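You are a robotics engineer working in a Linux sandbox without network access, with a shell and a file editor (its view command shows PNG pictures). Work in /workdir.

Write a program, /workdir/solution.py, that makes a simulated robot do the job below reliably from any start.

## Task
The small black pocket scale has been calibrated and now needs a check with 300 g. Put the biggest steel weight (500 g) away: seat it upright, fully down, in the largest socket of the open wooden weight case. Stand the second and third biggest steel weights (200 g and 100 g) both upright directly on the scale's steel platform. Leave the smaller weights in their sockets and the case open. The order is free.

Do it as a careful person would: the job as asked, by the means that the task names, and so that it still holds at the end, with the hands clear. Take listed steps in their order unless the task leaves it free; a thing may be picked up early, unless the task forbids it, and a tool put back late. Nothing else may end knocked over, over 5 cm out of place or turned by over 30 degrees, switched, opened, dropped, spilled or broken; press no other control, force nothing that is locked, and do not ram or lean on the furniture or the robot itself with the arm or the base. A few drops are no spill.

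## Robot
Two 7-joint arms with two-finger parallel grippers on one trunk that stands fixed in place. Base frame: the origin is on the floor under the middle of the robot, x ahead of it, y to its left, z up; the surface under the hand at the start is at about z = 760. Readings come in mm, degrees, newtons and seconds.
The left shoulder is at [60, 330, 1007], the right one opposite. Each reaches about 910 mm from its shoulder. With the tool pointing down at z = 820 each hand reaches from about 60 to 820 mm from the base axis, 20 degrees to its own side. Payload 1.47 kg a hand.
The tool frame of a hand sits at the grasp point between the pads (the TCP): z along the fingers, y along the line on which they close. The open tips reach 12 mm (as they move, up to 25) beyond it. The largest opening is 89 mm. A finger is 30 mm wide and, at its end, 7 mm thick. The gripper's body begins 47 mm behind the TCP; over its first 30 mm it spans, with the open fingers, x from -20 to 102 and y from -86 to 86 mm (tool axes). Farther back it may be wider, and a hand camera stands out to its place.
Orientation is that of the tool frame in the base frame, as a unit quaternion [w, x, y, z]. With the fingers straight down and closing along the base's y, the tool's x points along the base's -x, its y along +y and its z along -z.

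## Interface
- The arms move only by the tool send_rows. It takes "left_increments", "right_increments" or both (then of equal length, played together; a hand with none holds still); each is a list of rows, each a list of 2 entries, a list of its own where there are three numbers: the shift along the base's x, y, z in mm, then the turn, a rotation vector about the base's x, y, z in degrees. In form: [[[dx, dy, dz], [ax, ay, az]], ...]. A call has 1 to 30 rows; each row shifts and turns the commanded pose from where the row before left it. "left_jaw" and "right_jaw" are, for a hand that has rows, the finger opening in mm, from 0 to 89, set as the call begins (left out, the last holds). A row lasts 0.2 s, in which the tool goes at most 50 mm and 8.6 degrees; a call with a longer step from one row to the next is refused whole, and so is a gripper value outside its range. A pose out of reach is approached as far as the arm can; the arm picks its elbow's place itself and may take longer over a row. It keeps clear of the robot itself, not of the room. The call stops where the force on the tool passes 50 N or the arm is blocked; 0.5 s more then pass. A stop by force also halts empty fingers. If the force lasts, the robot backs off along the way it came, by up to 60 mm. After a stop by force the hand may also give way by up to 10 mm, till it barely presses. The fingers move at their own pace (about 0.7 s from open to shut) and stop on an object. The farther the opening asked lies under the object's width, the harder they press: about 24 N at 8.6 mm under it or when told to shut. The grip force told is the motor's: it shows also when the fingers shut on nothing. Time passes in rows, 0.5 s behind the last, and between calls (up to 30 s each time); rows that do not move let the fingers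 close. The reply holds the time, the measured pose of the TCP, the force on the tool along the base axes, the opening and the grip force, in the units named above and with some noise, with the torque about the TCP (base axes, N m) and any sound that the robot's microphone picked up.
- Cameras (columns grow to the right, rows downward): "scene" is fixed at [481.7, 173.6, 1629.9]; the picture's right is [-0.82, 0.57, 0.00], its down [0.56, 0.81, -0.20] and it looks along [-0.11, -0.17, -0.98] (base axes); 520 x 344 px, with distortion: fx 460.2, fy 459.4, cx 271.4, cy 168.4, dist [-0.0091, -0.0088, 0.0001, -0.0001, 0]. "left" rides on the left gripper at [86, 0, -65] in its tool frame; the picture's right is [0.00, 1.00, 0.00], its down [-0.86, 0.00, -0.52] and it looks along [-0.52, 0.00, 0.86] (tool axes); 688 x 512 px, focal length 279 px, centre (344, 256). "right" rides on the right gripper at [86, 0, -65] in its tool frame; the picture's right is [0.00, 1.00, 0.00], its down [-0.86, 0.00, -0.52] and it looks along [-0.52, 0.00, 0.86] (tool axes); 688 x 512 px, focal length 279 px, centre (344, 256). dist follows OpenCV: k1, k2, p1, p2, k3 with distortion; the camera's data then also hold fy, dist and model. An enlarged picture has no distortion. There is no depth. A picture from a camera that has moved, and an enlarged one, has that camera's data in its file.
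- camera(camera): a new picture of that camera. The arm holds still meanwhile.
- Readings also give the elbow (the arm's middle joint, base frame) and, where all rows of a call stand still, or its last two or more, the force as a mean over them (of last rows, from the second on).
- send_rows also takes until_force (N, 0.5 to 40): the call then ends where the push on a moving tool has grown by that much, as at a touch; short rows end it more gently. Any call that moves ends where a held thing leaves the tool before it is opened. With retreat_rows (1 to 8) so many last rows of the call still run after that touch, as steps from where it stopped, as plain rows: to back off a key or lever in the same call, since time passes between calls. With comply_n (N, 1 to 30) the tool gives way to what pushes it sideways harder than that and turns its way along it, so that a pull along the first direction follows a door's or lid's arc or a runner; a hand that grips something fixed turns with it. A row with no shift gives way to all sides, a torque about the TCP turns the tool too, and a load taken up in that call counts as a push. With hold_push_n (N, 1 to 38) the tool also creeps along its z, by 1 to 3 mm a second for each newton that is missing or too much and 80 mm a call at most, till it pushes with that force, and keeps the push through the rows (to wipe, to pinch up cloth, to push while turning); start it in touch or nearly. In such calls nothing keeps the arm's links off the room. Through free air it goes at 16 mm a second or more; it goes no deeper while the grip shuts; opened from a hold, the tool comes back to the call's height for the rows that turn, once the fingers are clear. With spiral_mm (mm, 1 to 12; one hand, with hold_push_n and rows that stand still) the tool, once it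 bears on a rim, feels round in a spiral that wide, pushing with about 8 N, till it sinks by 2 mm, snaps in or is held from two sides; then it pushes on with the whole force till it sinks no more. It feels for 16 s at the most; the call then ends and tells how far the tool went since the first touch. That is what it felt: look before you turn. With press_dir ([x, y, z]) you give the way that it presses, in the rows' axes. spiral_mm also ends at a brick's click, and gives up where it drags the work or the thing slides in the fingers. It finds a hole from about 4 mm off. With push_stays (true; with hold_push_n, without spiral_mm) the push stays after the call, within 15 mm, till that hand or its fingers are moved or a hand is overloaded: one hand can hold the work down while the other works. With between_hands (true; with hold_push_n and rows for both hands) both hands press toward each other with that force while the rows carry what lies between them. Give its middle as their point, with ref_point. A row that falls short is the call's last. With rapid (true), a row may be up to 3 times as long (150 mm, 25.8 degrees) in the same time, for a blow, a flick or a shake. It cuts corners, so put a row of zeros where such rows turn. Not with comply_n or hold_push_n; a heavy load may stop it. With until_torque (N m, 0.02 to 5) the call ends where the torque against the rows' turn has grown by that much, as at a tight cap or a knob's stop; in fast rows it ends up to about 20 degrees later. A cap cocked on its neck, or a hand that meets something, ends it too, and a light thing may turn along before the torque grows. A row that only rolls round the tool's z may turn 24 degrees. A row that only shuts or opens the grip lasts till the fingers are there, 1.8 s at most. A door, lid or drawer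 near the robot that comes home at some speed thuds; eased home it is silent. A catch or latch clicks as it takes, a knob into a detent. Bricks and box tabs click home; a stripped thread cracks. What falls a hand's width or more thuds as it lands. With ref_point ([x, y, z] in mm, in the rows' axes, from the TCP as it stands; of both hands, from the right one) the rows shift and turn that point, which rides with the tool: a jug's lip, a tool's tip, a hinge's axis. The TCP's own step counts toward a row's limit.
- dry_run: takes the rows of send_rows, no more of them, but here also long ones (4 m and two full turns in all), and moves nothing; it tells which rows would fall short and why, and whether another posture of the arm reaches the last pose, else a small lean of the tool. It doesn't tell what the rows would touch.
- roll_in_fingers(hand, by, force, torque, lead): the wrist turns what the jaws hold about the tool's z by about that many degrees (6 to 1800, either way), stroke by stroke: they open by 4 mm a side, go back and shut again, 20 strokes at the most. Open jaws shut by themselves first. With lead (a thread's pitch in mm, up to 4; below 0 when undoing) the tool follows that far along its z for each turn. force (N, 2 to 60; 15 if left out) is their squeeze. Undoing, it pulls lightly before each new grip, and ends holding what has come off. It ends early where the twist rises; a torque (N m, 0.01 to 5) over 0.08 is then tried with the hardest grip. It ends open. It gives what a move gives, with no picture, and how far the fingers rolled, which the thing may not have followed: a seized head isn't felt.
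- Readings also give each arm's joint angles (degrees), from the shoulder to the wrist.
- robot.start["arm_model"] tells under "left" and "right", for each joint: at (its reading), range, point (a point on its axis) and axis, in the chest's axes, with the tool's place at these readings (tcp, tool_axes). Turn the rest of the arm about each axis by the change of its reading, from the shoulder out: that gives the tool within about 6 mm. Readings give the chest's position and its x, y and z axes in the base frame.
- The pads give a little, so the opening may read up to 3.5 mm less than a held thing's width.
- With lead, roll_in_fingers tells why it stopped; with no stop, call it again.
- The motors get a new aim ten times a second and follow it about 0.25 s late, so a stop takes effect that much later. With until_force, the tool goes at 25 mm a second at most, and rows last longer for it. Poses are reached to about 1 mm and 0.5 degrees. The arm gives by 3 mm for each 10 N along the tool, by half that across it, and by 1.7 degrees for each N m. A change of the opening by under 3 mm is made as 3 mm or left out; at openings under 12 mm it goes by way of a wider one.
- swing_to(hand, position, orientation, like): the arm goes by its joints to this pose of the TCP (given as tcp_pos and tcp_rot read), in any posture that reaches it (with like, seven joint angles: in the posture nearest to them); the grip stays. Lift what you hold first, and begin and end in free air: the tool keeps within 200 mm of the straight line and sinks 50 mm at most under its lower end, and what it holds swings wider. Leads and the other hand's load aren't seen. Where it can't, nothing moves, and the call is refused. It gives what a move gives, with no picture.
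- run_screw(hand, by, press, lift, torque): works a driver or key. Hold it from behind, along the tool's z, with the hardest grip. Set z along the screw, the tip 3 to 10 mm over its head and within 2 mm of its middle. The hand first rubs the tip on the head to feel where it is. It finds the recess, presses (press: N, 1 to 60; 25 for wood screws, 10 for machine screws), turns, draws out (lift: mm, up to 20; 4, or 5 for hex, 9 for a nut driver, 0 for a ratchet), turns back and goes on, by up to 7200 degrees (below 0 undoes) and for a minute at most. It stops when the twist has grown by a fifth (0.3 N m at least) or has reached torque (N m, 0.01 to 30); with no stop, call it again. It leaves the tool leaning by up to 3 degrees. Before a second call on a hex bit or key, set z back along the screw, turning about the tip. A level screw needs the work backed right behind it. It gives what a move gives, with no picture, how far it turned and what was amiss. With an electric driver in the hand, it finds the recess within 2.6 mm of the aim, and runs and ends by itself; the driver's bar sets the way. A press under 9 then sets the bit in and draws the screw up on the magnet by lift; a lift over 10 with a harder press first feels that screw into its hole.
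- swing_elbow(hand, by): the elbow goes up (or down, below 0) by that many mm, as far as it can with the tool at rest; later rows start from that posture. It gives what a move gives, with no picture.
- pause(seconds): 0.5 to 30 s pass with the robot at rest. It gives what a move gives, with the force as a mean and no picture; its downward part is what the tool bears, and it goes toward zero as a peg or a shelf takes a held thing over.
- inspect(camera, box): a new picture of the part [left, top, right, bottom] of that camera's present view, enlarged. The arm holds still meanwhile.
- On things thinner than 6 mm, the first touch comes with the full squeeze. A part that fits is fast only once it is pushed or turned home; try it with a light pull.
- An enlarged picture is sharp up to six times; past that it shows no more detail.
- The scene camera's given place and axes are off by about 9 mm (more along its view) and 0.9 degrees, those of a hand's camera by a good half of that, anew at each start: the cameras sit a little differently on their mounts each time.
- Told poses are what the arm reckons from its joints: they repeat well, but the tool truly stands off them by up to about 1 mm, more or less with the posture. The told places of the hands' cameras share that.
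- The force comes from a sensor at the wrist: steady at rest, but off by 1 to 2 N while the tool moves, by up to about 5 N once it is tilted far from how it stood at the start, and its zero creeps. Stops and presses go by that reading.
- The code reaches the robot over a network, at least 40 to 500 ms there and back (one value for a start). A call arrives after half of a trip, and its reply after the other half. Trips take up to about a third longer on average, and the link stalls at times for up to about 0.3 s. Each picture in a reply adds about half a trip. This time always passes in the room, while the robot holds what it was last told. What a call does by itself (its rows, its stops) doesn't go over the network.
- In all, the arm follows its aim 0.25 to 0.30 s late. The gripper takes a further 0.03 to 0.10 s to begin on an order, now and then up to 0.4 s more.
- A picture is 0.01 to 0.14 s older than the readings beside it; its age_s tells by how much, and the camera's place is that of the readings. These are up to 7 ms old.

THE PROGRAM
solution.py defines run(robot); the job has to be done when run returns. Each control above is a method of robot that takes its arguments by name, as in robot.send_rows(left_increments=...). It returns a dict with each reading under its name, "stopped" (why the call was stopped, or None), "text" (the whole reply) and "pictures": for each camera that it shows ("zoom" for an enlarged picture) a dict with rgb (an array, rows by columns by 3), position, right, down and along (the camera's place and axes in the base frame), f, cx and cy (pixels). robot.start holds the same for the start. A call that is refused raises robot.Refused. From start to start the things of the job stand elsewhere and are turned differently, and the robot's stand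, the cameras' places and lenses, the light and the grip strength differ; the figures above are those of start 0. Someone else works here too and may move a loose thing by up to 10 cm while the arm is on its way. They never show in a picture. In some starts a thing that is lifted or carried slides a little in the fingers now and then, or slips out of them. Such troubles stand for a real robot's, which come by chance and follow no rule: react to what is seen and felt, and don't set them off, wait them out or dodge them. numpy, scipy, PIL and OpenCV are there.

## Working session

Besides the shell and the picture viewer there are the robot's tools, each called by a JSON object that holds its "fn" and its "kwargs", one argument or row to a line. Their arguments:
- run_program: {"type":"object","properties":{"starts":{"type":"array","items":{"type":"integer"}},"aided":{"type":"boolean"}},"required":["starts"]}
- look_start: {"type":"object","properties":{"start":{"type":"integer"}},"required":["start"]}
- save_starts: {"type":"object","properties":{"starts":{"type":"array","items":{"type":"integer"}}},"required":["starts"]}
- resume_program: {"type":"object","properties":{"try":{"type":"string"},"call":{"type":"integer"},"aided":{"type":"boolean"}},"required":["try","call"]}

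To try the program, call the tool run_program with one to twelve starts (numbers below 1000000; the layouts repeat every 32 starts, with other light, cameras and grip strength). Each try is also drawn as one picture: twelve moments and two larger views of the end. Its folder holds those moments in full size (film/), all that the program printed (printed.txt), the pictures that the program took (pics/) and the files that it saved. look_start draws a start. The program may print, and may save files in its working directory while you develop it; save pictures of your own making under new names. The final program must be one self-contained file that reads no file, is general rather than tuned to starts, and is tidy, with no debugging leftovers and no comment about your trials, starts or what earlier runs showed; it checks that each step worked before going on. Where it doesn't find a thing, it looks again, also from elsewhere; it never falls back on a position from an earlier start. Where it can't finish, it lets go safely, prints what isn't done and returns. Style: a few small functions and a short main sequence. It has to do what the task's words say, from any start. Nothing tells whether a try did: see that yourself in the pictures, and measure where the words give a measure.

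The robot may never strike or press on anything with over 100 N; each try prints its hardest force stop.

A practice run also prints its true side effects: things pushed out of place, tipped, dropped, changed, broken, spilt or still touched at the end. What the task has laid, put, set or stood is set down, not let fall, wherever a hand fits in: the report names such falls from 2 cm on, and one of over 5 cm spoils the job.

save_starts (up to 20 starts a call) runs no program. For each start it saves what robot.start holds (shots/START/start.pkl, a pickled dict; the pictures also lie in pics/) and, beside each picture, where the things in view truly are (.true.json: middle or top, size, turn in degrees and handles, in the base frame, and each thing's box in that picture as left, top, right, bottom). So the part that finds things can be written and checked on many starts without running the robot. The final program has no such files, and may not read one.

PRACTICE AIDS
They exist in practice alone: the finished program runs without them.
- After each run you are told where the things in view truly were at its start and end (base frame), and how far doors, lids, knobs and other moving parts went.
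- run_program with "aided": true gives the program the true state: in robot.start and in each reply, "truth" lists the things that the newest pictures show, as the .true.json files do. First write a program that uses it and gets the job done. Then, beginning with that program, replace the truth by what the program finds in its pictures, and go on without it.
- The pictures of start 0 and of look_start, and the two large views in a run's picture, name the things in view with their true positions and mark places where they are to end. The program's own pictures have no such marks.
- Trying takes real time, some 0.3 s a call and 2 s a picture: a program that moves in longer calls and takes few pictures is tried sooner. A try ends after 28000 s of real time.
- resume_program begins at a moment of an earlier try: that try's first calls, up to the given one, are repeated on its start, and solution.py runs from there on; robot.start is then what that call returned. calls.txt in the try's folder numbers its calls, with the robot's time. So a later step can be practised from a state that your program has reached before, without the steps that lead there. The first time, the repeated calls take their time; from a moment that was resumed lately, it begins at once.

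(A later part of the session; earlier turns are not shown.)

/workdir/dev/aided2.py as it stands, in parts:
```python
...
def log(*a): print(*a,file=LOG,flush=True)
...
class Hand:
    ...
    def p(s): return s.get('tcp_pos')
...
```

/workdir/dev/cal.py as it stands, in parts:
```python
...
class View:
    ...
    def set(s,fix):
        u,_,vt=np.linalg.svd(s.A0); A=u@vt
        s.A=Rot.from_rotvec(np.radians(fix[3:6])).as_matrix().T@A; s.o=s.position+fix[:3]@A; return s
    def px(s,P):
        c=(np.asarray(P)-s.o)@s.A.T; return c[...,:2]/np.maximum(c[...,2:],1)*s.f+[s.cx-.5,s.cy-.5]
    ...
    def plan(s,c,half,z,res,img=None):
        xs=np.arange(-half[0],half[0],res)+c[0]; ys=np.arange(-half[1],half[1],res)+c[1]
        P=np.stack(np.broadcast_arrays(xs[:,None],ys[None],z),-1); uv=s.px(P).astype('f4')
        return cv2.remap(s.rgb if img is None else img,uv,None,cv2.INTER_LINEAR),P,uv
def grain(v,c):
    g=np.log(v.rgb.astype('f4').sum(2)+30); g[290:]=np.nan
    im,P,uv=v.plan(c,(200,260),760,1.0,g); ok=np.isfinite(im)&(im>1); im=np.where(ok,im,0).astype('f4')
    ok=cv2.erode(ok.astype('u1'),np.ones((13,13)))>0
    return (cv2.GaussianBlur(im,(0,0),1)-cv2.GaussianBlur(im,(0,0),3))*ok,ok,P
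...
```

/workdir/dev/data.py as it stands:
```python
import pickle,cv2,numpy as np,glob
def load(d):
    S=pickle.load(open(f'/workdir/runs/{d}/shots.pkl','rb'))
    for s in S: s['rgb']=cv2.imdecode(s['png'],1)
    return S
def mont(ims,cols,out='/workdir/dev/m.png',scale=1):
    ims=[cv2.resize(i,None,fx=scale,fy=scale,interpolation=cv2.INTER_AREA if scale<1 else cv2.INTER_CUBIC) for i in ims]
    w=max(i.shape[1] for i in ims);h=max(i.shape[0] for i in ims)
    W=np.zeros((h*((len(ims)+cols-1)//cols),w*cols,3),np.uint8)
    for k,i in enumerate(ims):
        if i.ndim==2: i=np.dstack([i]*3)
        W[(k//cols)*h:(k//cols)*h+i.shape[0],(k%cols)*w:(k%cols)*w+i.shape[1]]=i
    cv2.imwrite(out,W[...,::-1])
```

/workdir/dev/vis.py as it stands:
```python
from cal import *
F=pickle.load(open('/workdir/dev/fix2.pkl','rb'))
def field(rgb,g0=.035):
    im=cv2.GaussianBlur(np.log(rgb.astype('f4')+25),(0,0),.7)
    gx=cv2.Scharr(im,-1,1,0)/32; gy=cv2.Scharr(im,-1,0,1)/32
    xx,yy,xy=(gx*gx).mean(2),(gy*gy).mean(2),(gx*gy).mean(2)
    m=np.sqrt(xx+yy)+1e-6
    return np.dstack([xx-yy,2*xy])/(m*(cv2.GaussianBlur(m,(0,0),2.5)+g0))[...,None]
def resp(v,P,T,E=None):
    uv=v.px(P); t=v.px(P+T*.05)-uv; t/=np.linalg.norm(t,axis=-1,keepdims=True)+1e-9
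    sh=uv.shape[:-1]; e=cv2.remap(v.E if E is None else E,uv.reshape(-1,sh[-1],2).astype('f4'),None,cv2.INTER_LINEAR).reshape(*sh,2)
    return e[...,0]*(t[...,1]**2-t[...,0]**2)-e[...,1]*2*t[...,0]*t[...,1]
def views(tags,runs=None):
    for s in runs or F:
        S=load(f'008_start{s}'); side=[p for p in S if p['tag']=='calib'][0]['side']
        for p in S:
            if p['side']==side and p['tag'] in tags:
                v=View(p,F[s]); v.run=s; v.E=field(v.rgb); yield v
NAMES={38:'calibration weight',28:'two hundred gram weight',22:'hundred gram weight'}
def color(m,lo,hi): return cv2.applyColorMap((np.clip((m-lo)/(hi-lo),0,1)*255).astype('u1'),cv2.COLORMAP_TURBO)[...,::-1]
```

View /workdir/dev/m.png

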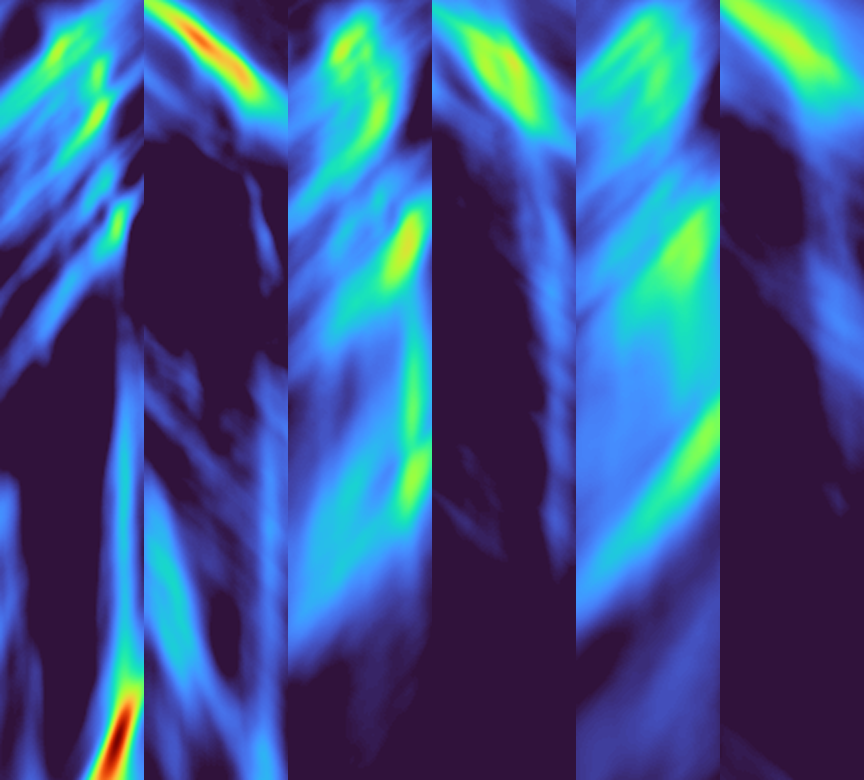

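```bash
cd /workdir/dev; cat > avg.py <<'E'
from vis import *
ims=[]
for name,z,half,tags,res in (('pocket scale',781,(70,45),('over38','near38','lift38','carry28','calib'),.25),('weight case',786,(45,140),('calib','carry38','over28','near28'),.25)):
    acc=0;n=0
    for v in views(tags,[1,2,3,5,7,16,29]):
        c=v.truth[name]['c'] if name in v.truth else None
        if c is None: continue
        im,P,uv=v.plan(c,half,z,res); ok=((uv[...,1]>0)&(uv[...,1]<300)&(uv[...,0]>0)&(uv[...,0]<687))[...,None]
        acc=acc+im*ok.astype('f4'); n=n+ok
    im=(acc/np.maximum(n,1)).clip(0,255).astype('u1')
    im=(255*(im/255)**.8).astype('u1')
    for k in range(-200,201,10):
        i=int((k+half[0])/res); j=int((k+half[1])/res); L=14 if k%50==0 else 6
        cv2.line(im,(0,i),(L,i),(255,0,0)); cv2.line(im,(j,0),(j,L),(255,0,0))
    ims.append(im)
W=np.zeros((560,1480,3),'u1'); W[:,:360]=ims[0]; W[:360,360:]=ims[1]; mont([W],1)
from scipy.ndimage import maximum_filter
def scan(name,tags,mk,us,zs,label,thr=.3):
    acc=np.zeros((len(zs),len(us)));n=0
    for v in VV:
        if v.tag not in tags or name not in v.truth: continue
        c=v.truth[name]['c']*[1,1,0]; P,T=zip(*[mk(u) for u in us]); P=np.array(P)[None]+c+zs[:,None,None,None]*np.array([0,0,1.]); uv=v.px(P[len(zs)//2,len(us)//2])
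        if uv[:,1].min()<3 or uv[:,1].max()>305 or uv[:,0].min()<3 or uv[:,0].max()>685: continue
        acc+=resp(v,P,np.array(T)[None]).mean(-1); n+=1
    m=acc/max(n,1); pk=np.argwhere((m==maximum_filter(m,5))&(m>thr)); print(label,n,[(round(float(us[j]),2),round(float(zs[i]),2),round(float(m[i,j]),2)) for i,j in pk])
VV=list(views(('over38','near38','lift38','carry28','calib','carry38','over28','near28','over22','near22','end','up22','carry22','up38'),[1,2,3,5,7,16,29]))
ALL=set(v.tag for v in VV)
def ly(a,b): return lambda u:(np.c_[np.full(16,u),np.linspace(a,b,16),np.zeros(16)],np.tile([0,1.,0],(16,1)))
def lx(a,b): return lambda u:(np.c_[np.linspace(a,b,16),np.full(16,u),np.zeros(16)],np.tile([1.,0,0],(16,1)))
def circ(c,a,b): 
    t=np.radians(np.linspace(a,b,24)); return lambda r:(np.c_[c[0]+r*np.cos(t),c[1]+r*np.sin(t),0*t],np.c_[-np.sin(t),np.cos(t),0*t])
zs=np.arange(758,792,.5)
scan('pocket scale',ALL,ly(-20,20),np.arange(-68,68,.25),zs,'scale across',.5)
scan('pocket scale',ALL,lx(-50,-30),np.arange(-42,42,.25),zs,'scale along near',.5)
scan('pocket scale',ALL,lx(20,50),np.arange(-42,42,.25),zs,'scale along far',.5)
scan('weight case',ALL,ly(20,110),np.arange(-42,42,.25),zs,'case along',.4)
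scan('weight case',ALL,lx(-25,25),np.arange(118,135,.25),zs,'case end',.25)
scan('weight case',ALL,lx(-25,25),np.arange(-135,-118,.25),zs,'case end',.25)
for a,b in ((0,360),(100,260),(-70,70)): scan('five hundred gram socket',('calib','carry38'),circ((0,0),a,b),np.arange(16,24,.1),zs,'socket %d'%a)
zs=np.arange(786,870,.5)
scan('weight case',ALL,ly(20,110),np.arange(30,110,.25),zs,'lid along',.5)
E
python3 avg.py
```

```text
Traceback (most recent call last):
  File "/workdir/dev/avg.py", line 33, in <module>
    scan('pocket scale',ALL,ly(-20,20),np.arange(-68,68,.25),zs,'scale across',.5)
    ~~~~^^^^^^^^^^^^^^^^^^^^^^^^^^^^^^^^^^^^^^^^^^^^^^^^^^^^^^^^^^^^^^^^^^^^^^^^^^
  File "/workdir/dev/avg.py", line 24, in scan
    acc+=resp(v,P,np.array(T)[None]).mean(-1); n+=1
         ~~~~^^^^^^^^^^^^^^^^^^^^^^^
  File "/workdir/dev/vis.py", line 11, in resp
    sh=uv.shape[:-1]; e=cv2.remap(v.E if E is None else E,uv.reshape(-1,sh[-1],2).astype('f4'),None,cv2.INTER_LINEAR).reshape(*sh,2)
                        ~~~~~~~~~^^^^^^^^^^^^^^^^^^^^^^^^^^^^^^^^^^^^^^^^^^^^^^^^^^^^^^^^^^^^^^^^^^^^^^^^^^^^^^^^^^^^
cv2.error: OpenCV(4.12.0) /io/opencv/modules/imgproc/src/imgwarp.cpp:1713: error: (-215:Assertion failed) dst.cols < SHRT_MAX && dst.rows < SHRT_MAX && src.cols < SHRT_MAX && src.rows < SHRT_MAX in function 'remap'
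```

View /workdir/dev/m.png

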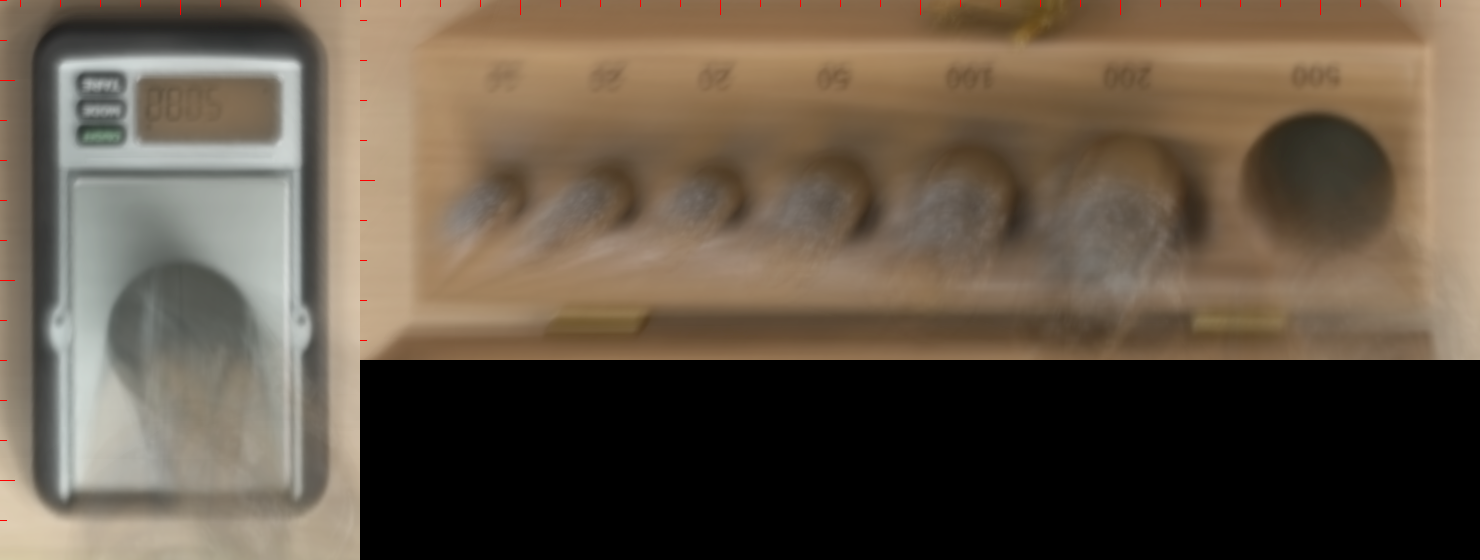

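```bash
cd /workdir/dev; python3 - <<'E'
s=open('vis.py').read()
s=s.replace("sh=uv.shape[:-1]; e=cv2.remap(v.E if E is None else E,uv.reshape(-1,sh[-1],2).astype('f4'),None,cv2.INTER_LINEAR).reshape(*sh,2)","sh=uv.shape[:-1]; q=uv.reshape(-1,sh[-1],2).astype('f4'); e=np.vstack([cv2.remap(v.E if E is None else E,q[i:i+30000],None,cv2.INTER_LINEAR) for i in range(0,len(q),30000)]).reshape(*sh,2)")
open('vis.py','w').write(s)
E
sed -i 's/maximum_filter(m,5)/maximum_filter(m,(13,9))/' avg.py; python3 avg.py
```

```text
scale across 115 [(-63.25, 762.0, 1.07), (-49.5, 772.0, 0.77), (-64.25, 776.5, 0.56), (-61.0, 777.0, 0.58), (62.75, 777.0, 0.65), (-55.25, 778.5, 1.12), (-50.75, 778.5, 0.79), (-26.75, 778.5, 1.18), (54.5, 778.5, 0.72), (-33.75, 779.5, 0.94), (-63.25, 786.0, 0.57), (49.0, 789.5, 0.51)]
scale along near 105 [(-34.75, 758.0, 1.03), (-40.25, 765.5, 1.2), (-27.0, 775.5, 0.78), (38.0, 777.0, 1.3), (-26.25, 779.0, 0.73), (-10.75, 779.0, 0.56), (25.75, 779.0, 0.8), (-30.75, 779.5, 1.65), (30.75, 779.5, 1.4), (-13.25, 780.0, 0.57), (-37.25, 780.5, 1.22), (-36.25, 785.0, 1.21), (24.5, 787.0, 0.66)]
scale along far 113 [(-35.0, 758.5, 1.14), (-8.25, 760.5, 0.51), (-37.0, 761.0, 1.1), (-10.5, 762.5, 0.5), (-40.5, 765.0, 1.32), (-27.25, 771.5, 0.86), (39.25, 772.5, 1.21), (-27.0, 775.0, 0.87), (-22.0, 775.0, 0.57), (38.0, 777.5, 1.24), (31.0, 778.5, 1.15), (-30.75, 779.0, 1.42), (-26.25, 779.0, 0.92), (-37.0, 780.0, 1.21), (27.25, 781.0, 0.6), (30.0, 783.0, 1.04), (-36.0, 784.5, 1.17)]
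case along 100 [(-34.0, 760.5, 0.74), (-20.25, 768.5, 0.52), (41.0, 777.5, 0.51), (-34.0, 784.5, 0.81), (33.25, 785.0, 0.57), (-28.75, 785.5, 0.46), (36.25, 791.5, 0.69)]
case end 133 [(130.5, 764.5, 0.38), (132.25, 766.5, 0.38), (133.5, 768.0, 0.38), (127.5, 784.0, 0.62)]
case end 52 [(-126.75, 786.0, 0.59)]
socket 0 49 [(20.2, 765.5, 0.35), (18.7, 783.0, 1.01)]
socket 100 49 [(19.3, 784.5, 1.42)]
socket -70 49 [(18.9, 767.5, 0.55), (19.2, 780.0, 0.78)]
lid along 46 [(30.25, 788.5, 0.55), (35.25, 792.5, 0.72), (58.5, 793.0, 0.83), (33.25, 794.5, 0.73), (74.25, 797.0, 0.66), (53.25, 797.5, 0.85), (73.0, 798.0, 0.66), (71.75, 799.0, 0.66), (67.5, 802.5, 0.64), (60.75, 808.0, 0.61), (89.5, 811.0, 0.54), (54.75, 813.0, 0.59), (89.0, 818.5, 0.67), (78.25, 819.0, 0.65), (47.5, 819.5, 0.58), (30.0, 820.0, 0.67), (82.25, 823.0, 0.72), (42.75, 823.5, 0.59), (72.0, 829.5, 0.76), (68.25, 832.0, 0.75), (30.0, 834.0, 0.54), (103.25, 844.5, 0.62), (91.25, 851.5, 0.7), (32.75, 852.5, 1.16), (36.0, 855.5, 0.8), (83.75, 856.0, 0.69), (34.0, 857.0, 0.8), (81.75, 857.0, 0.69), (78.75, 858.5, 0.69), (74.5, 860.5, 0.69), (56.0, 869.5, 0.57)]
```

```bash
cd /workdir/dev; cat > see.py <<'E'
import itertools

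import cv2
import numpy as np
from scipy.optimize import least_squares
from scipy.spatial.transform import Rotation as Rot

UP = np.array([0.0, 0.0, 1.0])


def unit(v):
    return v / (np.linalg.norm(v, axis=-1, keepdims=True) + 1e-9)


def grid(*axes):
    return np.stack(np.meshgrid(*axes, indexing="ij"), -1).reshape(-1, len(axes))


class View:
    """A hand camera's picture: projects points and tells how well they lie on edges."""

    def __init__(self, picture):
        self.rgb, self.f = picture["rgb"], picture["f"]
        self.centre = np.array([picture["cx"], picture["cy"]]) - 0.5
        self.told = np.array(picture["position"]), Rot.from_matrix([picture[k] for k in ("right", "down", "along")])
        self.fields = {0: edge_field(self.rgb)}
        self.mount(np.zeros(6))

    def mount(self, error):
        """Applies the camera's mounting error: a shift and a turn (degrees) in its own axes."""
        self.axes = (Rot.from_rotvec(-error[3:], degrees=True) * self.told[1]).as_matrix()
        self.origin = self.told[0] + error[:3] @ self.axes
        return self

    def pixels(self, points):
        c = (points - self.origin) @ self.axes.T
        return c[..., :2] / np.maximum(c[..., 2:], 1) * self.f + self.centre

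    def on_plane(self, pixels, z):
        rays = np.c_[(pixels - self.centre) / self.f, np.ones(len(pixels))] @ self.axes
        return self.origin + rays * (z - self.origin[2]) / rays[:, 2:]

    def support(self, points, tangents, slack):
        """Edge strength at points (poses x points x 3) along their tangents, blurred by slack mm."""
        axes = self.axes.astype("f4").T
        c, t = (points.astype("f4") - self.origin.astype("f4")) @ axes, tangents.astype("f4") @ axes
        depth = np.maximum(c[..., 2], 1)
        x, y = c[..., 0] / depth, c[..., 1] / depth
        tx, ty = t[..., 0] - x * t[..., 2], t[..., 1] - y * t[..., 2]
        blur = round(min(slack * self.f / np.median(depth[:, 0]), 8))
        if blur not in self.fields:
            wide = cv2.GaussianBlur(self.fields[0], (0, 0), 3 * blur)
            self.fields[blur] = cv2.GaussianBlur(self.fields[0], (0, 0), blur) - 0.7 * wide
        cx, cy, f = np.float32([*self.centre, self.f])
        e = cv2.remap(self.fields[blur], x * f + cx, y * f + cy, cv2.INTER_LINEAR)
        return (e[..., 0] * (ty * ty - tx * tx) - e[..., 1] * 2 * tx * ty) / (tx * tx + ty * ty + 1e-9)


def edge_field(rgb):
    """Edge direction (as a doubled angle) and strength, evened out for light and contrast."""
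    image = cv2.GaussianBlur(rgb.astype("f4"), (0, 0), 0.7)
    gx, gy = cv2.Scharr(image, -1, 1, 0) / 32, cv2.Scharr(image, -1, 0, 1) / 32
    xx, yy, xy = (gx * gx).mean(2), (gy * gy).mean(2), (gx * gy).mean(2)
    strength = np.sqrt(xx + yy) + 1e-6
    usual = cv2.GaussianBlur(strength + 0.035 * (image.mean(2) + 25), (0, 0), 2.5)
    return np.dstack([xx - yy, 2 * xy]) / (strength * usual)[..., None]


def lines(*specs):
    """Points and tangents along straight edges, each given as (start, end, count)."""
    points = [np.linspace(a, b, n) for a, b, n in specs]
    return np.vstack(points), np.vstack([np.tile(np.subtract(b, a), (n, 1)) for a, b, n in specs])


def arcs(*specs):
    """Points and tangents along level arcs, each given as (centre, radius, from, to, count)."""
    points, tangents = [], []
    for centre, radius, first, last, n in specs:
        a = np.radians(np.linspace(first, last, n))
        points.append(centre + radius * np.c_[np.cos(a), np.sin(a), 0 * a])
        tangents.append(np.c_[-np.sin(a), np.cos(a), 0 * a])
    return np.vstack(points), np.vstack(tangents)


def joined(*parts):
    return tuple(np.vstack(column) for column in zip(*parts))


def standing(edges):
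    """Outline of a thing that stands on the table, for poses (x, y, z, yaw)."""
    def outline(poses, view):
        frames = Rot.from_euler("z", poses[:, 3:4], degrees=True).as_matrix().transpose(0, 2, 1)
        return poses[:, None, :3] + edges[0] @ frames, edges[1] @ frames, 1.0
    return outline


SCALE_EDGES = lines(
    *[((-52, y, 19), (50, y, 19), 12) for y in (-30.75, 30.75)],
    *[((-52, y, 16), (52, y, 16), 6) for y in (-38.2, 38.2)],
    *[((x, -24, 18.7), (x, 24, 18.7), n) for x, n in ((-55.25, 8), (-26.75, 8), (54.5, 4))],
    *[((x, -7, 19), (x, 22, 19), 5) for x in (-50.75, -33.75)],
    *[((-48, y, 19), (-36, y, 19), 3) for y in (-10.75, 25.75)],
    ((-63.25, -24, 2), (-63.25, 24, 2), 4), ((62.75, -24, 17), (62.75, 24, 17), 4))
SOCKETS = {500: 99.2, 200: 52.2, 100: 12.5, 50: -21.6}
SOCKET_RIM = arcs(((0, 0, 0), 19.2, 0, 350, 36))
CASE_EDGES = joined(
    lines(*[((x, -122, z), (x, 122, z), 10) for x, z in ((-34, 24.5), (-34, 0.5), (33.25, 25), (33, 92.5))],
          *[((-28, y, 25), (28, y, 25), 6) for y in (-127.3, 127.3)],
          *[((38, y, 92.5), (86, y, 92), 5) for y in (-127.3, 127.3)],
          *[((34, y, 35), (34, y, 85), 4) for y in (-127.3, 127.3)]),
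    arcs(((2.7, SOCKETS[500], 24.5), 19.2, 70, 290, 14), ((2.7, SOCKETS[200], 25), 14.3, 90, 270, 8),
         ((2.7, SOCKETS[100], 25), 11.3, 90, 270, 7), ((2.7, SOCKETS[50], 42), 7.3, 0, 315, 8)))
WEIGHT_SIDE = joined(
    arcs(*[((0, 0, z), r, -80, 80, 11) for r, z in ((0.495, 0), (0.495, 1.265), (0.44, 1.56), (0.44, 1.668), (0.34, 1.735))]),
    lines(*[((0.06, y, 0.1), (0.06, y, 1.2), 8) for y in (-0.495, 0.495)]))
WEIGHT_TOP = arcs(((0, 0, 1.668), 0.44, 95, 265, 11), ((0, 0, 1.74), 0.34, 95, 265, 11))
WEIGHT_FOOT = arcs(((0, 0, 0), 0.495, 95, 265, 11))
WEIGHT_EDGES = joined(WEIGHT_SIDE, WEIGHT_TOP, WEIGHT_FOOT)


def axis_of(poses):
    """Direction from foot to knob of weight poses (x, y, z of the middle, lean toward x, lean toward y)."""
    lean = np.radians(poses[..., 3:5])
    angle = np.linalg.norm(lean, axis=-1, keepdims=True)
    return np.concatenate([unit(lean) * np.sin(angle), np.cos(angle)], -1)


def weight_outline(width):
    counts = [len(part[0]) for part in (WEIGHT_SIDE, WEIGHT_TOP, WEIGHT_FOOT)]
    points = (WEIGHT_EDGES[0] - [0, 0, 0.87]) * width

    def outline(poses, view):
        axis, sight = axis_of(poses), unit(view.origin - poses[:, :3])
        across = unit(np.cross(axis, sight))
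        frames = np.stack([np.cross(across, axis), across, axis], 1)
        facing = (axis * sight).sum(1) * 4
        seen = np.clip(np.c_[np.ones(len(poses)), facing - 0.8, -facing - 0.8], 0, 1)
        return poses[:, None, :3] + points @ frames, WEIGHT_EDGES[1] @ frames, np.repeat(seen, counts, 1)
    return outline


def rate(outline, views, poses, slack):
    """Mean edge support of each pose's outline over the views."""
    def part(some, view):
        points, tangents, seen = outline(some, view)
        support = view.support(points, tangents, slack)
        seen = np.broadcast_to(seen, support.shape)
        return (support * seen).sum(1) / seen.sum(1)
    return np.concatenate([np.mean([part(poses[i:i + 2000], v) for v in views], 0)
                           for i in range(0, len(poses), 2000)])


def fit(outline, views, poses, steps, keep=12):
    """Climbs from the best of these poses, in ever smaller steps, to the best fit: (pose, score)."""
    steps = np.array(steps, float)
    moves = grid(*[(0, -1, 1) if s else (0,) for s in steps])
    poses = np.atleast_2d(poses).astype(float)
    poses = poses[np.argsort(-rate(outline, views, poses, 0.6 * steps[0]))[:keep]]
    while steps[0] > 0.04:
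        steps *= 0.7
        trials = poses[:, None] + moves * steps
        scores = rate(outline, views, trials.reshape(-1, len(steps)), 0.6 * steps[0]).reshape(len(poses), -1)
        best = np.argsort(-scores.max(1))[:max(4, len(poses) * 2 // 3)]
        poses = trials[best, scores.argmax(1)[best]]
    return poses[0], scores.max()


def finger_reach(opening):
    """How far the finger tips stand beyond the TCP."""
    return np.sqrt(55 ** 2 - (opening / 2 - 9) ** 2) - 29.9


FINGER_EDGES = lines(((16.35, 2.8, -2.34), (16.35, 6, -2.34), 5), ((16.35, 6.89, -5), (16.35, 6.89, -14), 5),
                     ((-10, 0.07, -1.16), (10, 0.07, -1.16), 5), ((-14.12, 0.07, -18), (-14.12, 0.07, -5), 5))


def finger_outline(shifts, view):
    """Outline of the hand's own fingers, for shifts of the camera in its axes."""
    position, rotation, opening = view.tool
    points, tangents = FINGER_EDGES[0] + [0, opening / 2, finger_reach(opening)], FINGER_EDGES[1]
    points, tangents = (rotation.apply(np.vstack([v, v * [1, -1, 1]])) for v in (points, tangents))
    return position + points - (shifts @ view.axes)[:, None], tangents, 1.0


def grain_matches(a, b, z):
    """Pixel pairs of two views that show the same bit of the table's grain."""
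    x0, y0, _ = (a.origin + b.origin) / 2
    places = grid(x0 + np.arange(380.0), y0 + np.arange(-260.0, 260), [z]).reshape(380, 520, 3)
    flat = []
    for view in a, b:
        grey = np.log(view.rgb[:280].sum(2, dtype="f4") + 30)
        grey = cv2.remap(grey, view.pixels(places).astype("f4"), None, cv2.INTER_LINEAR)
        flat.append(cv2.GaussianBlur(grey, (0, 0), 1) - cv2.GaussianBlur(grey, (0, 0), 3))
    pairs = []
    for i, j in grid(range(30, 350, 16), range(30, 490, 16)):
        patch = flat[0][i - 16:i + 17, j - 16:j + 17]
        likeness = cv2.matchTemplate(flat[1][i - 28:i + 29, j - 28:j + 29], patch, cv2.TM_CCOEFF_NORMED)
        _, best, _, (l, k) = cv2.minMaxLoc(likeness)
        if best > 0.6 and 0 < k < 24 and 0 < l < 24 and 0.001 < patch.std() < 0.05:
            q = likeness[k - 1:k + 2, l - 1:l + 2]
            slope, bend = np.array([q[2, 1] - q[0, 1], q[1, 2] - q[1, 0]]) / 2, 2 * best - np.array([q[2, 1] + q[0, 1], q[1, 2] + q[1, 0]])
            if bend.min() > 0.01:
                shift = np.array([k - 12, l - 12]) + slope / bend
                pairs.append([a.pixels(places[i, j]), b.pixels(places[i, j] + [*shift, 0])])
    return np.array(pairs).reshape(-1, 2, 2)


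def calibrate(views, table):
    """The camera's mounting error and the table's height, from views at one attitude: the grain
    gives the turn and the height over the table, the fingers give the shift."""
    matches = [(a, b, grain_matches(a, b, table)) for a, b in itertools.combinations(views, 2)]

    def misfit(x):
        for view in views:
            view.mount(np.r_[0, 0, 0, x[:3]])
        gaps = [a.on_plane(m[:, 0], table + x[3]) - b.on_plane(m[:, 1], table + x[3]) for a, b, m in matches]
        return np.r_[np.vstack(gaps)[:, :2].ravel(), x * [0.5, 0.5, 0.5, 0.02]]

    x = np.zeros(4)
    for spread in 3.0, 0.5:
        x = least_squares(misfit, x, loss="cauchy", f_scale=spread).x
    misfit(x)
    shift, score = fit(finger_outline, views, grid(*[np.arange(-16, 17, 2)] * 3), (2, 2, 2))
    return np.r_[shift, x[:3]], table + x[3] + (shift @ views[0].axes)[2], score, [len(m) for a,b,m in matches]
E
cat > t1.py <<'E'
from data import *
from see import *
import time
np.set_printoptions(precision=2,suppress=True,linewidth=170)
F=pickle.load(open('fix2.pkl','rb'))
def mk(p):
    v=View(p); v.tool=(p['tcp'],Rot.from_quat(p['rot']),float(p['width'])); v.truth=p['truth']; v.tag=p['tag']; return v
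if __name__=='__main__':
  out={}
  for s in F:
    S=load(f'008_start{s}'); C=[p for p in S if p['tag']=='calib']; side=C[0]['side']
    V=[mk(p) for p in [p for p in S if p['tag']=='survey' and p['side']==side]+[C[0],C[5]]]
    t=time.time(); e,z,sc,n=calibrate(V,760); out[s]=e,z
    print(s,e,round(z,2),round(sc,2),n,'diff',e-F[s][:6],round(time.time()-t,1))
  pickle.dump(out,open('fix3.pkl','wb'))
E
python3 t1.py
```

```text
1 [-0.73  4.75 -0.99 -0.28  0.21  0.52] 758.31 1.13 [254, 181, 246] diff [ 0.44 -0.44  0.3   0.06 -0.04  0.09] 0.6
2 [-2.86  3.89 -8.2  -0.27 -0.07 -0.33] 760.04 1.45 [229, 177, 243] diff [ 0.04 -0.15  0.15 -0.21  0.04  0.07] 0.6
3 [-1.79  0.49  9.56 -0.48  0.48  0.35] 758.16 1.23 [40, 31, 74] diff [-0.43 -0.6   0.49 -0.25  0.21  0.12] 0.6
5 [-1.54 -1.4  -6.62 -0.06 -0.44  0.23] 758.93 1.61 [252, 196, 244] diff [ 0.68  0.15 -0.2   0.23 -0.17  0.36] 0.6
7 [-8.07  0.42 -0.58  0.47  0.07 -0.14] 757.95 1.56 [280, 242, 243] diff [-0.71  0.16  0.16  0.13  0.31 -0.44] 0.6
15 [-5.59  3.28  3.89 -0.1   0.25  0.23] 759.28 1.3 [110, 86, 90] diff [-0.33  0.21 -0.21  0.16  0.15 -0.09] 0.6
16 [ 1.54 -1.48  4.22  0.22  0.01  0.09] 760.1 1.31 [215, 149, 203] diff [ 0.42 -0.54 -0.25 -0.03 -0.01  0.38] 0.6
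29 [-1.   -2.29  0.15  0.31  0.47 -0.14] 759.08 1.62 [275, 240, 230] diff [-0.29  0.05  0.42 -0.05  0.1  -0.21] 0.6
30 [ 3.83  2.95 -2.77 -0.02 -0.34  0.43] 759.42 1.77 [281, 197, 234] diff [-0.06 -0.24  0.21  0.03  0.03 -0.04] 0.7
```

```bash
cd /workdir; ls; ls dev; cat dev/see.py
```

```text
dev
pics
runs
shots
solution.py
start0
aided1.py
aided2.py
avg.py
brief.sh
cal.py
data.py
fing.py
fing2.py
fix.pkl
fix2.pkl
fix3.pkl
hands.png
m.png
mont.py
mounts.py
prof.py
scenes0.png
scenes1.png
see.py
summ.py
t1.py
vis.py
import itertools

import cv2
import numpy as np
from scipy.optimize import least_squares
from scipy.spatial.transform import Rotation as Rot

UP = np.array([0.0, 0.0, 1.0])


def unit(v):
    return v / (np.linalg.norm(v, axis=-1, keepdims=True) + 1e-9)


def grid(*axes):
    return np.stack(np.meshgrid(*axes, indexing="ij"), -1).reshape(-1, len(axes))


class View:
    """A hand camera's picture: projects points and tells how well they lie on edges."""

    def __init__(self, picture):
        self.rgb, self.f = picture["rgb"], picture["f"]
        self.centre = np.array([picture["cx"], picture["cy"]]) - 0.5
        self.told = np.array(picture["position"]), Rot.from_matrix([picture[k] for k in ("right", "down", "along")])
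        self.fields = {0: edge_field(self.rgb)}
        self.mount(np.zeros(6))

    def mount(self, error):
        """Applies the camera's mounting error: a shift and a turn (degrees) in its own axes."""
        self.axes = (Rot.from_rotvec(-error[3:], degrees=True) * self.told[1]).as_matrix()
        self.origin = self.told[0] + error[:3] @ self.axes
        return self

    def pixels(self, points):
        c = (points - self.origin) @ self.axes.T
        return c[..., :2] / np.maximum(c[..., 2:], 1) * self.f + self.centre

    def on_plane(self, pixels, z):
        rays = np.c_[(pixels - self.centre) / self.f, np.ones(len(pixels))] @ self.axes
        return self.origin + rays * (z - self.origin[2]) / rays[:, 2:]

    def support(self, points, tangents, slack):
        """Edge strength at points (poses x points x 3) along their tangents, blurred by slack mm."""
        axes = self.axes.astype("f4").T
        c, t = (points.astype("f4") - self.origin.astype("f4")) @ axes, tangents.astype("f4") @ axes
        depth = np.maximum(c[..., 2], 1)
        x, y = c[..., 0] / depth, c[..., 1] / depth
        tx, ty = t[..., 0] - x * t[..., 2], t[..., 1] - y * t[..., 2]
        blur = round(min(slack * self.f / np.median(depth[:, 0]), 8))
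        if blur not in self.fields:
            wide = cv2.GaussianBlur(self.fields[0], (0, 0), 3 * blur)
            self.fields[blur] = cv2.GaussianBlur(self.fields[0], (0, 0), blur) - 0.7 * wide
        cx, cy, f = np.float32([*self.centre, self.f])
        e = cv2.remap(self.fields[blur], x * f + cx, y * f + cy, cv2.INTER_LINEAR)
        return (e[..., 0] * (ty * ty - tx * tx) - e[..., 1] * 2 * tx * ty) / (tx * tx + ty * ty + 1e-9)


def edge_field(rgb):
    """Edge direction (as a doubled angle) and strength, evened out for light and contrast."""
    image = cv2.GaussianBlur(rgb.astype("f4"), (0, 0), 0.7)
    gx, gy = cv2.Scharr(image, -1, 1, 0) / 32, cv2.Scharr(image, -1, 0, 1) / 32
    xx, yy, xy = (gx * gx).mean(2), (gy * gy).mean(2), (gx * gy).mean(2)
    strength = np.sqrt(xx + yy) + 1e-6
    usual = cv2.GaussianBlur(strength + 0.035 * (image.mean(2) + 25), (0, 0), 2.5)
    return np.dstack([xx - yy, 2 * xy]) / (strength * usual)[..., None]


def lines(*specs):
    """Points and tangents along straight edges, each given as (start, end, count)."""
    points = [np.linspace(a, b, n) for a, b, n in specs]
    return np.vstack(points), np.vstack([np.tile(np.subtract(b, a), (n, 1)) for a, b, n in specs])


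def arcs(*specs):
    """Points and tangents along level arcs, each given as (centre, radius, from, to, count)."""
    points, tangents = [], []
    for centre, radius, first, last, n in specs:
        a = np.radians(np.linspace(first, last, n))
        points.append(centre + radius * np.c_[np.cos(a), np.sin(a), 0 * a])
        tangents.append(np.c_[-np.sin(a), np.cos(a), 0 * a])
    return np.vstack(points), np.vstack(tangents)


def joined(*parts):
    return tuple(np.vstack(column) for column in zip(*parts))


def standing(edges):
    """Outline of a thing that stands on the table, for poses (x, y, z, yaw)."""
    def outline(poses, view):
        frames = Rot.from_euler("z", poses[:, 3:4], degrees=True).as_matrix().transpose(0, 2, 1)
        return poses[:, None, :3] + edges[0] @ frames, edges[1] @ frames, 1.0
    return outline


SCALE_EDGES = lines(
    *[((-52, y, 19), (50, y, 19), 12) for y in (-30.75, 30.75)],
    *[((-52, y, 16), (52, y, 16), 6) for y in (-38.2, 38.2)],
    *[((x, -24, 18.7), (x, 24, 18.7), n) for x, n in ((-55.25, 8), (-26.75, 8), (54.5, 4))],
    *[((x, -7, 19), (x, 22, 19), 5) for x in (-50.75, -33.75)],
    *[((-48, y, 19), (-36, y, 19), 3) for y in (-10.75, 25.75)],
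    ((-63.25, -24, 2), (-63.25, 24, 2), 4), ((62.75, -24, 17), (62.75, 24, 17), 4))
SOCKETS = {500: 99.2, 200: 52.2, 100: 12.5, 50: -21.6}
SOCKET_RIM = arcs(((0, 0, 0), 19.2, 0, 350, 36))
CASE_EDGES = joined(
    lines(*[((x, -122, z), (x, 122, z), 10) for x, z in ((-34, 24.5), (-34, 0.5), (33.25, 25), (33, 92.5))],
          *[((-28, y, 25), (28, y, 25), 6) for y in (-127.3, 127.3)],
          *[((38, y, 92.5), (86, y, 92), 5) for y in (-127.3, 127.3)],
          *[((34, y, 35), (34, y, 85), 4) for y in (-127.3, 127.3)]),
    arcs(((2.7, SOCKETS[500], 24.5), 19.2, 70, 290, 14), ((2.7, SOCKETS[200], 25), 14.3, 90, 270, 8),
         ((2.7, SOCKETS[100], 25), 11.3, 90, 270, 7), ((2.7, SOCKETS[50], 42), 7.3, 0, 315, 8)))
WEIGHT_SIDE = joined(
    arcs(*[((0, 0, z), r, -80, 80, 11) for r, z in ((0.495, 0), (0.495, 1.265), (0.44, 1.56), (0.44, 1.668), (0.34, 1.735))]),
    lines(*[((0.06, y, 0.1), (0.06, y, 1.2), 8) for y in (-0.495, 0.495)]))
WEIGHT_TOP = arcs(((0, 0, 1.668), 0.44, 95, 265, 11), ((0, 0, 1.74), 0.34, 95, 265, 11))
WEIGHT_FOOT = arcs(((0, 0, 0), 0.495, 95, 265, 11))
WEIGHT_EDGES = joined(WEIGHT_SIDE, WEIGHT_TOP, WEIGHT_FOOT)


def axis_of(poses):
    """Direction from foot to knob of weight poses (x, y, z of the middle, lean toward x, lean toward y)."""
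    lean = np.radians(poses[..., 3:5])
    angle = np.linalg.norm(lean, axis=-1, keepdims=True)
    return np.concatenate([unit(lean) * np.sin(angle), np.cos(angle)], -1)


def weight_outline(width):
    counts = [len(part[0]) for part in (WEIGHT_SIDE, WEIGHT_TOP, WEIGHT_FOOT)]
    points = (WEIGHT_EDGES[0] - [0, 0, 0.87]) * width

    def outline(poses, view):
        axis, sight = axis_of(poses), unit(view.origin - poses[:, :3])
        across = unit(np.cross(axis, sight))
        frames = np.stack([np.cross(across, axis), across, axis], 1)
        facing = (axis * sight).sum(1) * 4
        seen = np.clip(np.c_[np.ones(len(poses)), facing - 0.8, -facing - 0.8], 0, 1)
        return poses[:, None, :3] + points @ frames, WEIGHT_EDGES[1] @ frames, np.repeat(seen, counts, 1)
    return outline


def rate(outline, views, poses, slack):
    """Mean edge support of each pose's outline over the views."""
    def part(some, view):
        points, tangents, seen = outline(some, view)
        support = view.support(points, tangents, slack)
        seen = np.broadcast_to(seen, support.shape)
        return (support * seen).sum(1) / seen.sum(1)
    return np.concatenate([np.mean([part(poses[i:i + 2000], v) for v in views], 0)
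                           for i in range(0, len(poses), 2000)])


def fit(outline, views, poses, steps, keep=12):
    """Climbs from the best of these poses, in ever smaller steps, to the best fit: (pose, score)."""
    steps = np.array(steps, float)
    moves = grid(*[(0, -1, 1) if s else (0,) for s in steps])
    poses = np.atleast_2d(poses).astype(float)
    poses = poses[np.argsort(-rate(outline, views, poses, 0.6 * steps[0]))[:keep]]
    while steps[0] > 0.04:
        steps *= 0.7
        trials = poses[:, None] + moves * steps
        scores = rate(outline, views, trials.reshape(-1, len(steps)), 0.6 * steps[0]).reshape(len(poses), -1)
        best = np.argsort(-scores.max(1))[:max(4, len(poses) * 2 // 3)]
        poses = trials[best, scores.argmax(1)[best]]
    return poses[0], scores.max()


def finger_reach(opening):
    """How far the finger tips stand beyond the TCP."""
    return np.sqrt(55 ** 2 - (opening / 2 - 9) ** 2) - 29.9


FINGER_EDGES = lines(((16.35, 2.8, -2.34), (16.35, 6, -2.34), 5), ((16.35, 6.89, -5), (16.35, 6.89, -14), 5),
                     ((-10, 0.07, -1.16), (10, 0.07, -1.16), 5), ((-14.12, 0.07, -18), (-14.12, 0.07, -5), 5))


def finger_outline(shifts, view):
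    """Outline of the hand's own fingers, for shifts of the camera in its axes."""
    position, rotation, opening = view.tool
    points, tangents = FINGER_EDGES[0] + [0, opening / 2, finger_reach(opening)], FINGER_EDGES[1]
    points, tangents = (rotation.apply(np.vstack([v, v * [1, -1, 1]])) for v in (points, tangents))
    return position + points - (shifts @ view.axes)[:, None], tangents, 1.0


def grain_matches(a, b, z):
    """Pixel pairs of two views that show the same bit of the table's grain."""
    x0, y0, _ = (a.origin + b.origin) / 2
    places = grid(x0 + np.arange(380.0), y0 + np.arange(-260.0, 260), [z]).reshape(380, 520, 3)
    flat = []
    for view in a, b:
        grey = np.log(view.rgb[:280].sum(2, dtype="f4") + 30)
        grey = cv2.remap(grey, view.pixels(places).astype("f4"), None, cv2.INTER_LINEAR)
        flat.append(cv2.GaussianBlur(grey, (0, 0), 1) - cv2.GaussianBlur(grey, (0, 0), 3))
    pairs = []
    for i, j in grid(range(30, 350, 16), range(30, 490, 16)):
        patch = flat[0][i - 16:i + 17, j - 16:j + 17]
        likeness = cv2.matchTemplate(flat[1][i - 28:i + 29, j - 28:j + 29], patch, cv2.TM_CCOEFF_NORMED)
        _, best, _, (l, k) = cv2.minMaxLoc(likeness)
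        if best > 0.6 and 0 < k < 24 and 0 < l < 24 and 0.001 < patch.std() < 0.05:
            q = likeness[k - 1:k + 2, l - 1:l + 2]
            slope, bend = np.array([q[2, 1] - q[0, 1], q[1, 2] - q[1, 0]]) / 2, 2 * best - np.array([q[2, 1] + q[0, 1], q[1, 2] + q[1, 0]])
            if bend.min() > 0.01:
                shift = np.array([k - 12, l - 12]) + slope / bend
                pairs.append([a.pixels(places[i, j]), b.pixels(places[i, j] + [*shift, 0])])
    return np.array(pairs).reshape(-1, 2, 2)


def calibrate(views, table):
    """The camera's mounting error and the table's height, from views at one attitude: the grain
    gives the turn and the height over the table, the fingers give the shift."""
    matches = [(a, b, grain_matches(a, b, table)) for a, b in itertools.combinations(views, 2)]

    def misfit(x):
        for view in views:
            view.mount(np.r_[0, 0, 0, x[:3]])
        gaps = [a.on_plane(m[:, 0], table + x[3]) - b.on_plane(m[:, 1], table + x[3]) for a, b, m in matches]
        return np.r_[np.vstack(gaps)[:, :2].ravel(), x * [0.5, 0.5, 0.5, 0.02]]

    x = np.zeros(4)
    for spread in 3.0, 0.5:
        x = least_squares(misfit, x, loss="cauchy", f_scale=spread).x
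    misfit(x)
    shift, score = fit(finger_outline, views, grid(*[np.arange(-16, 17, 2)] * 3), (2, 2, 2))
    return np.r_[shift, x[:3]], table + x[3] + (shift @ views[0].axes)[2], score, [len(m) for a,b,m in matches]
```

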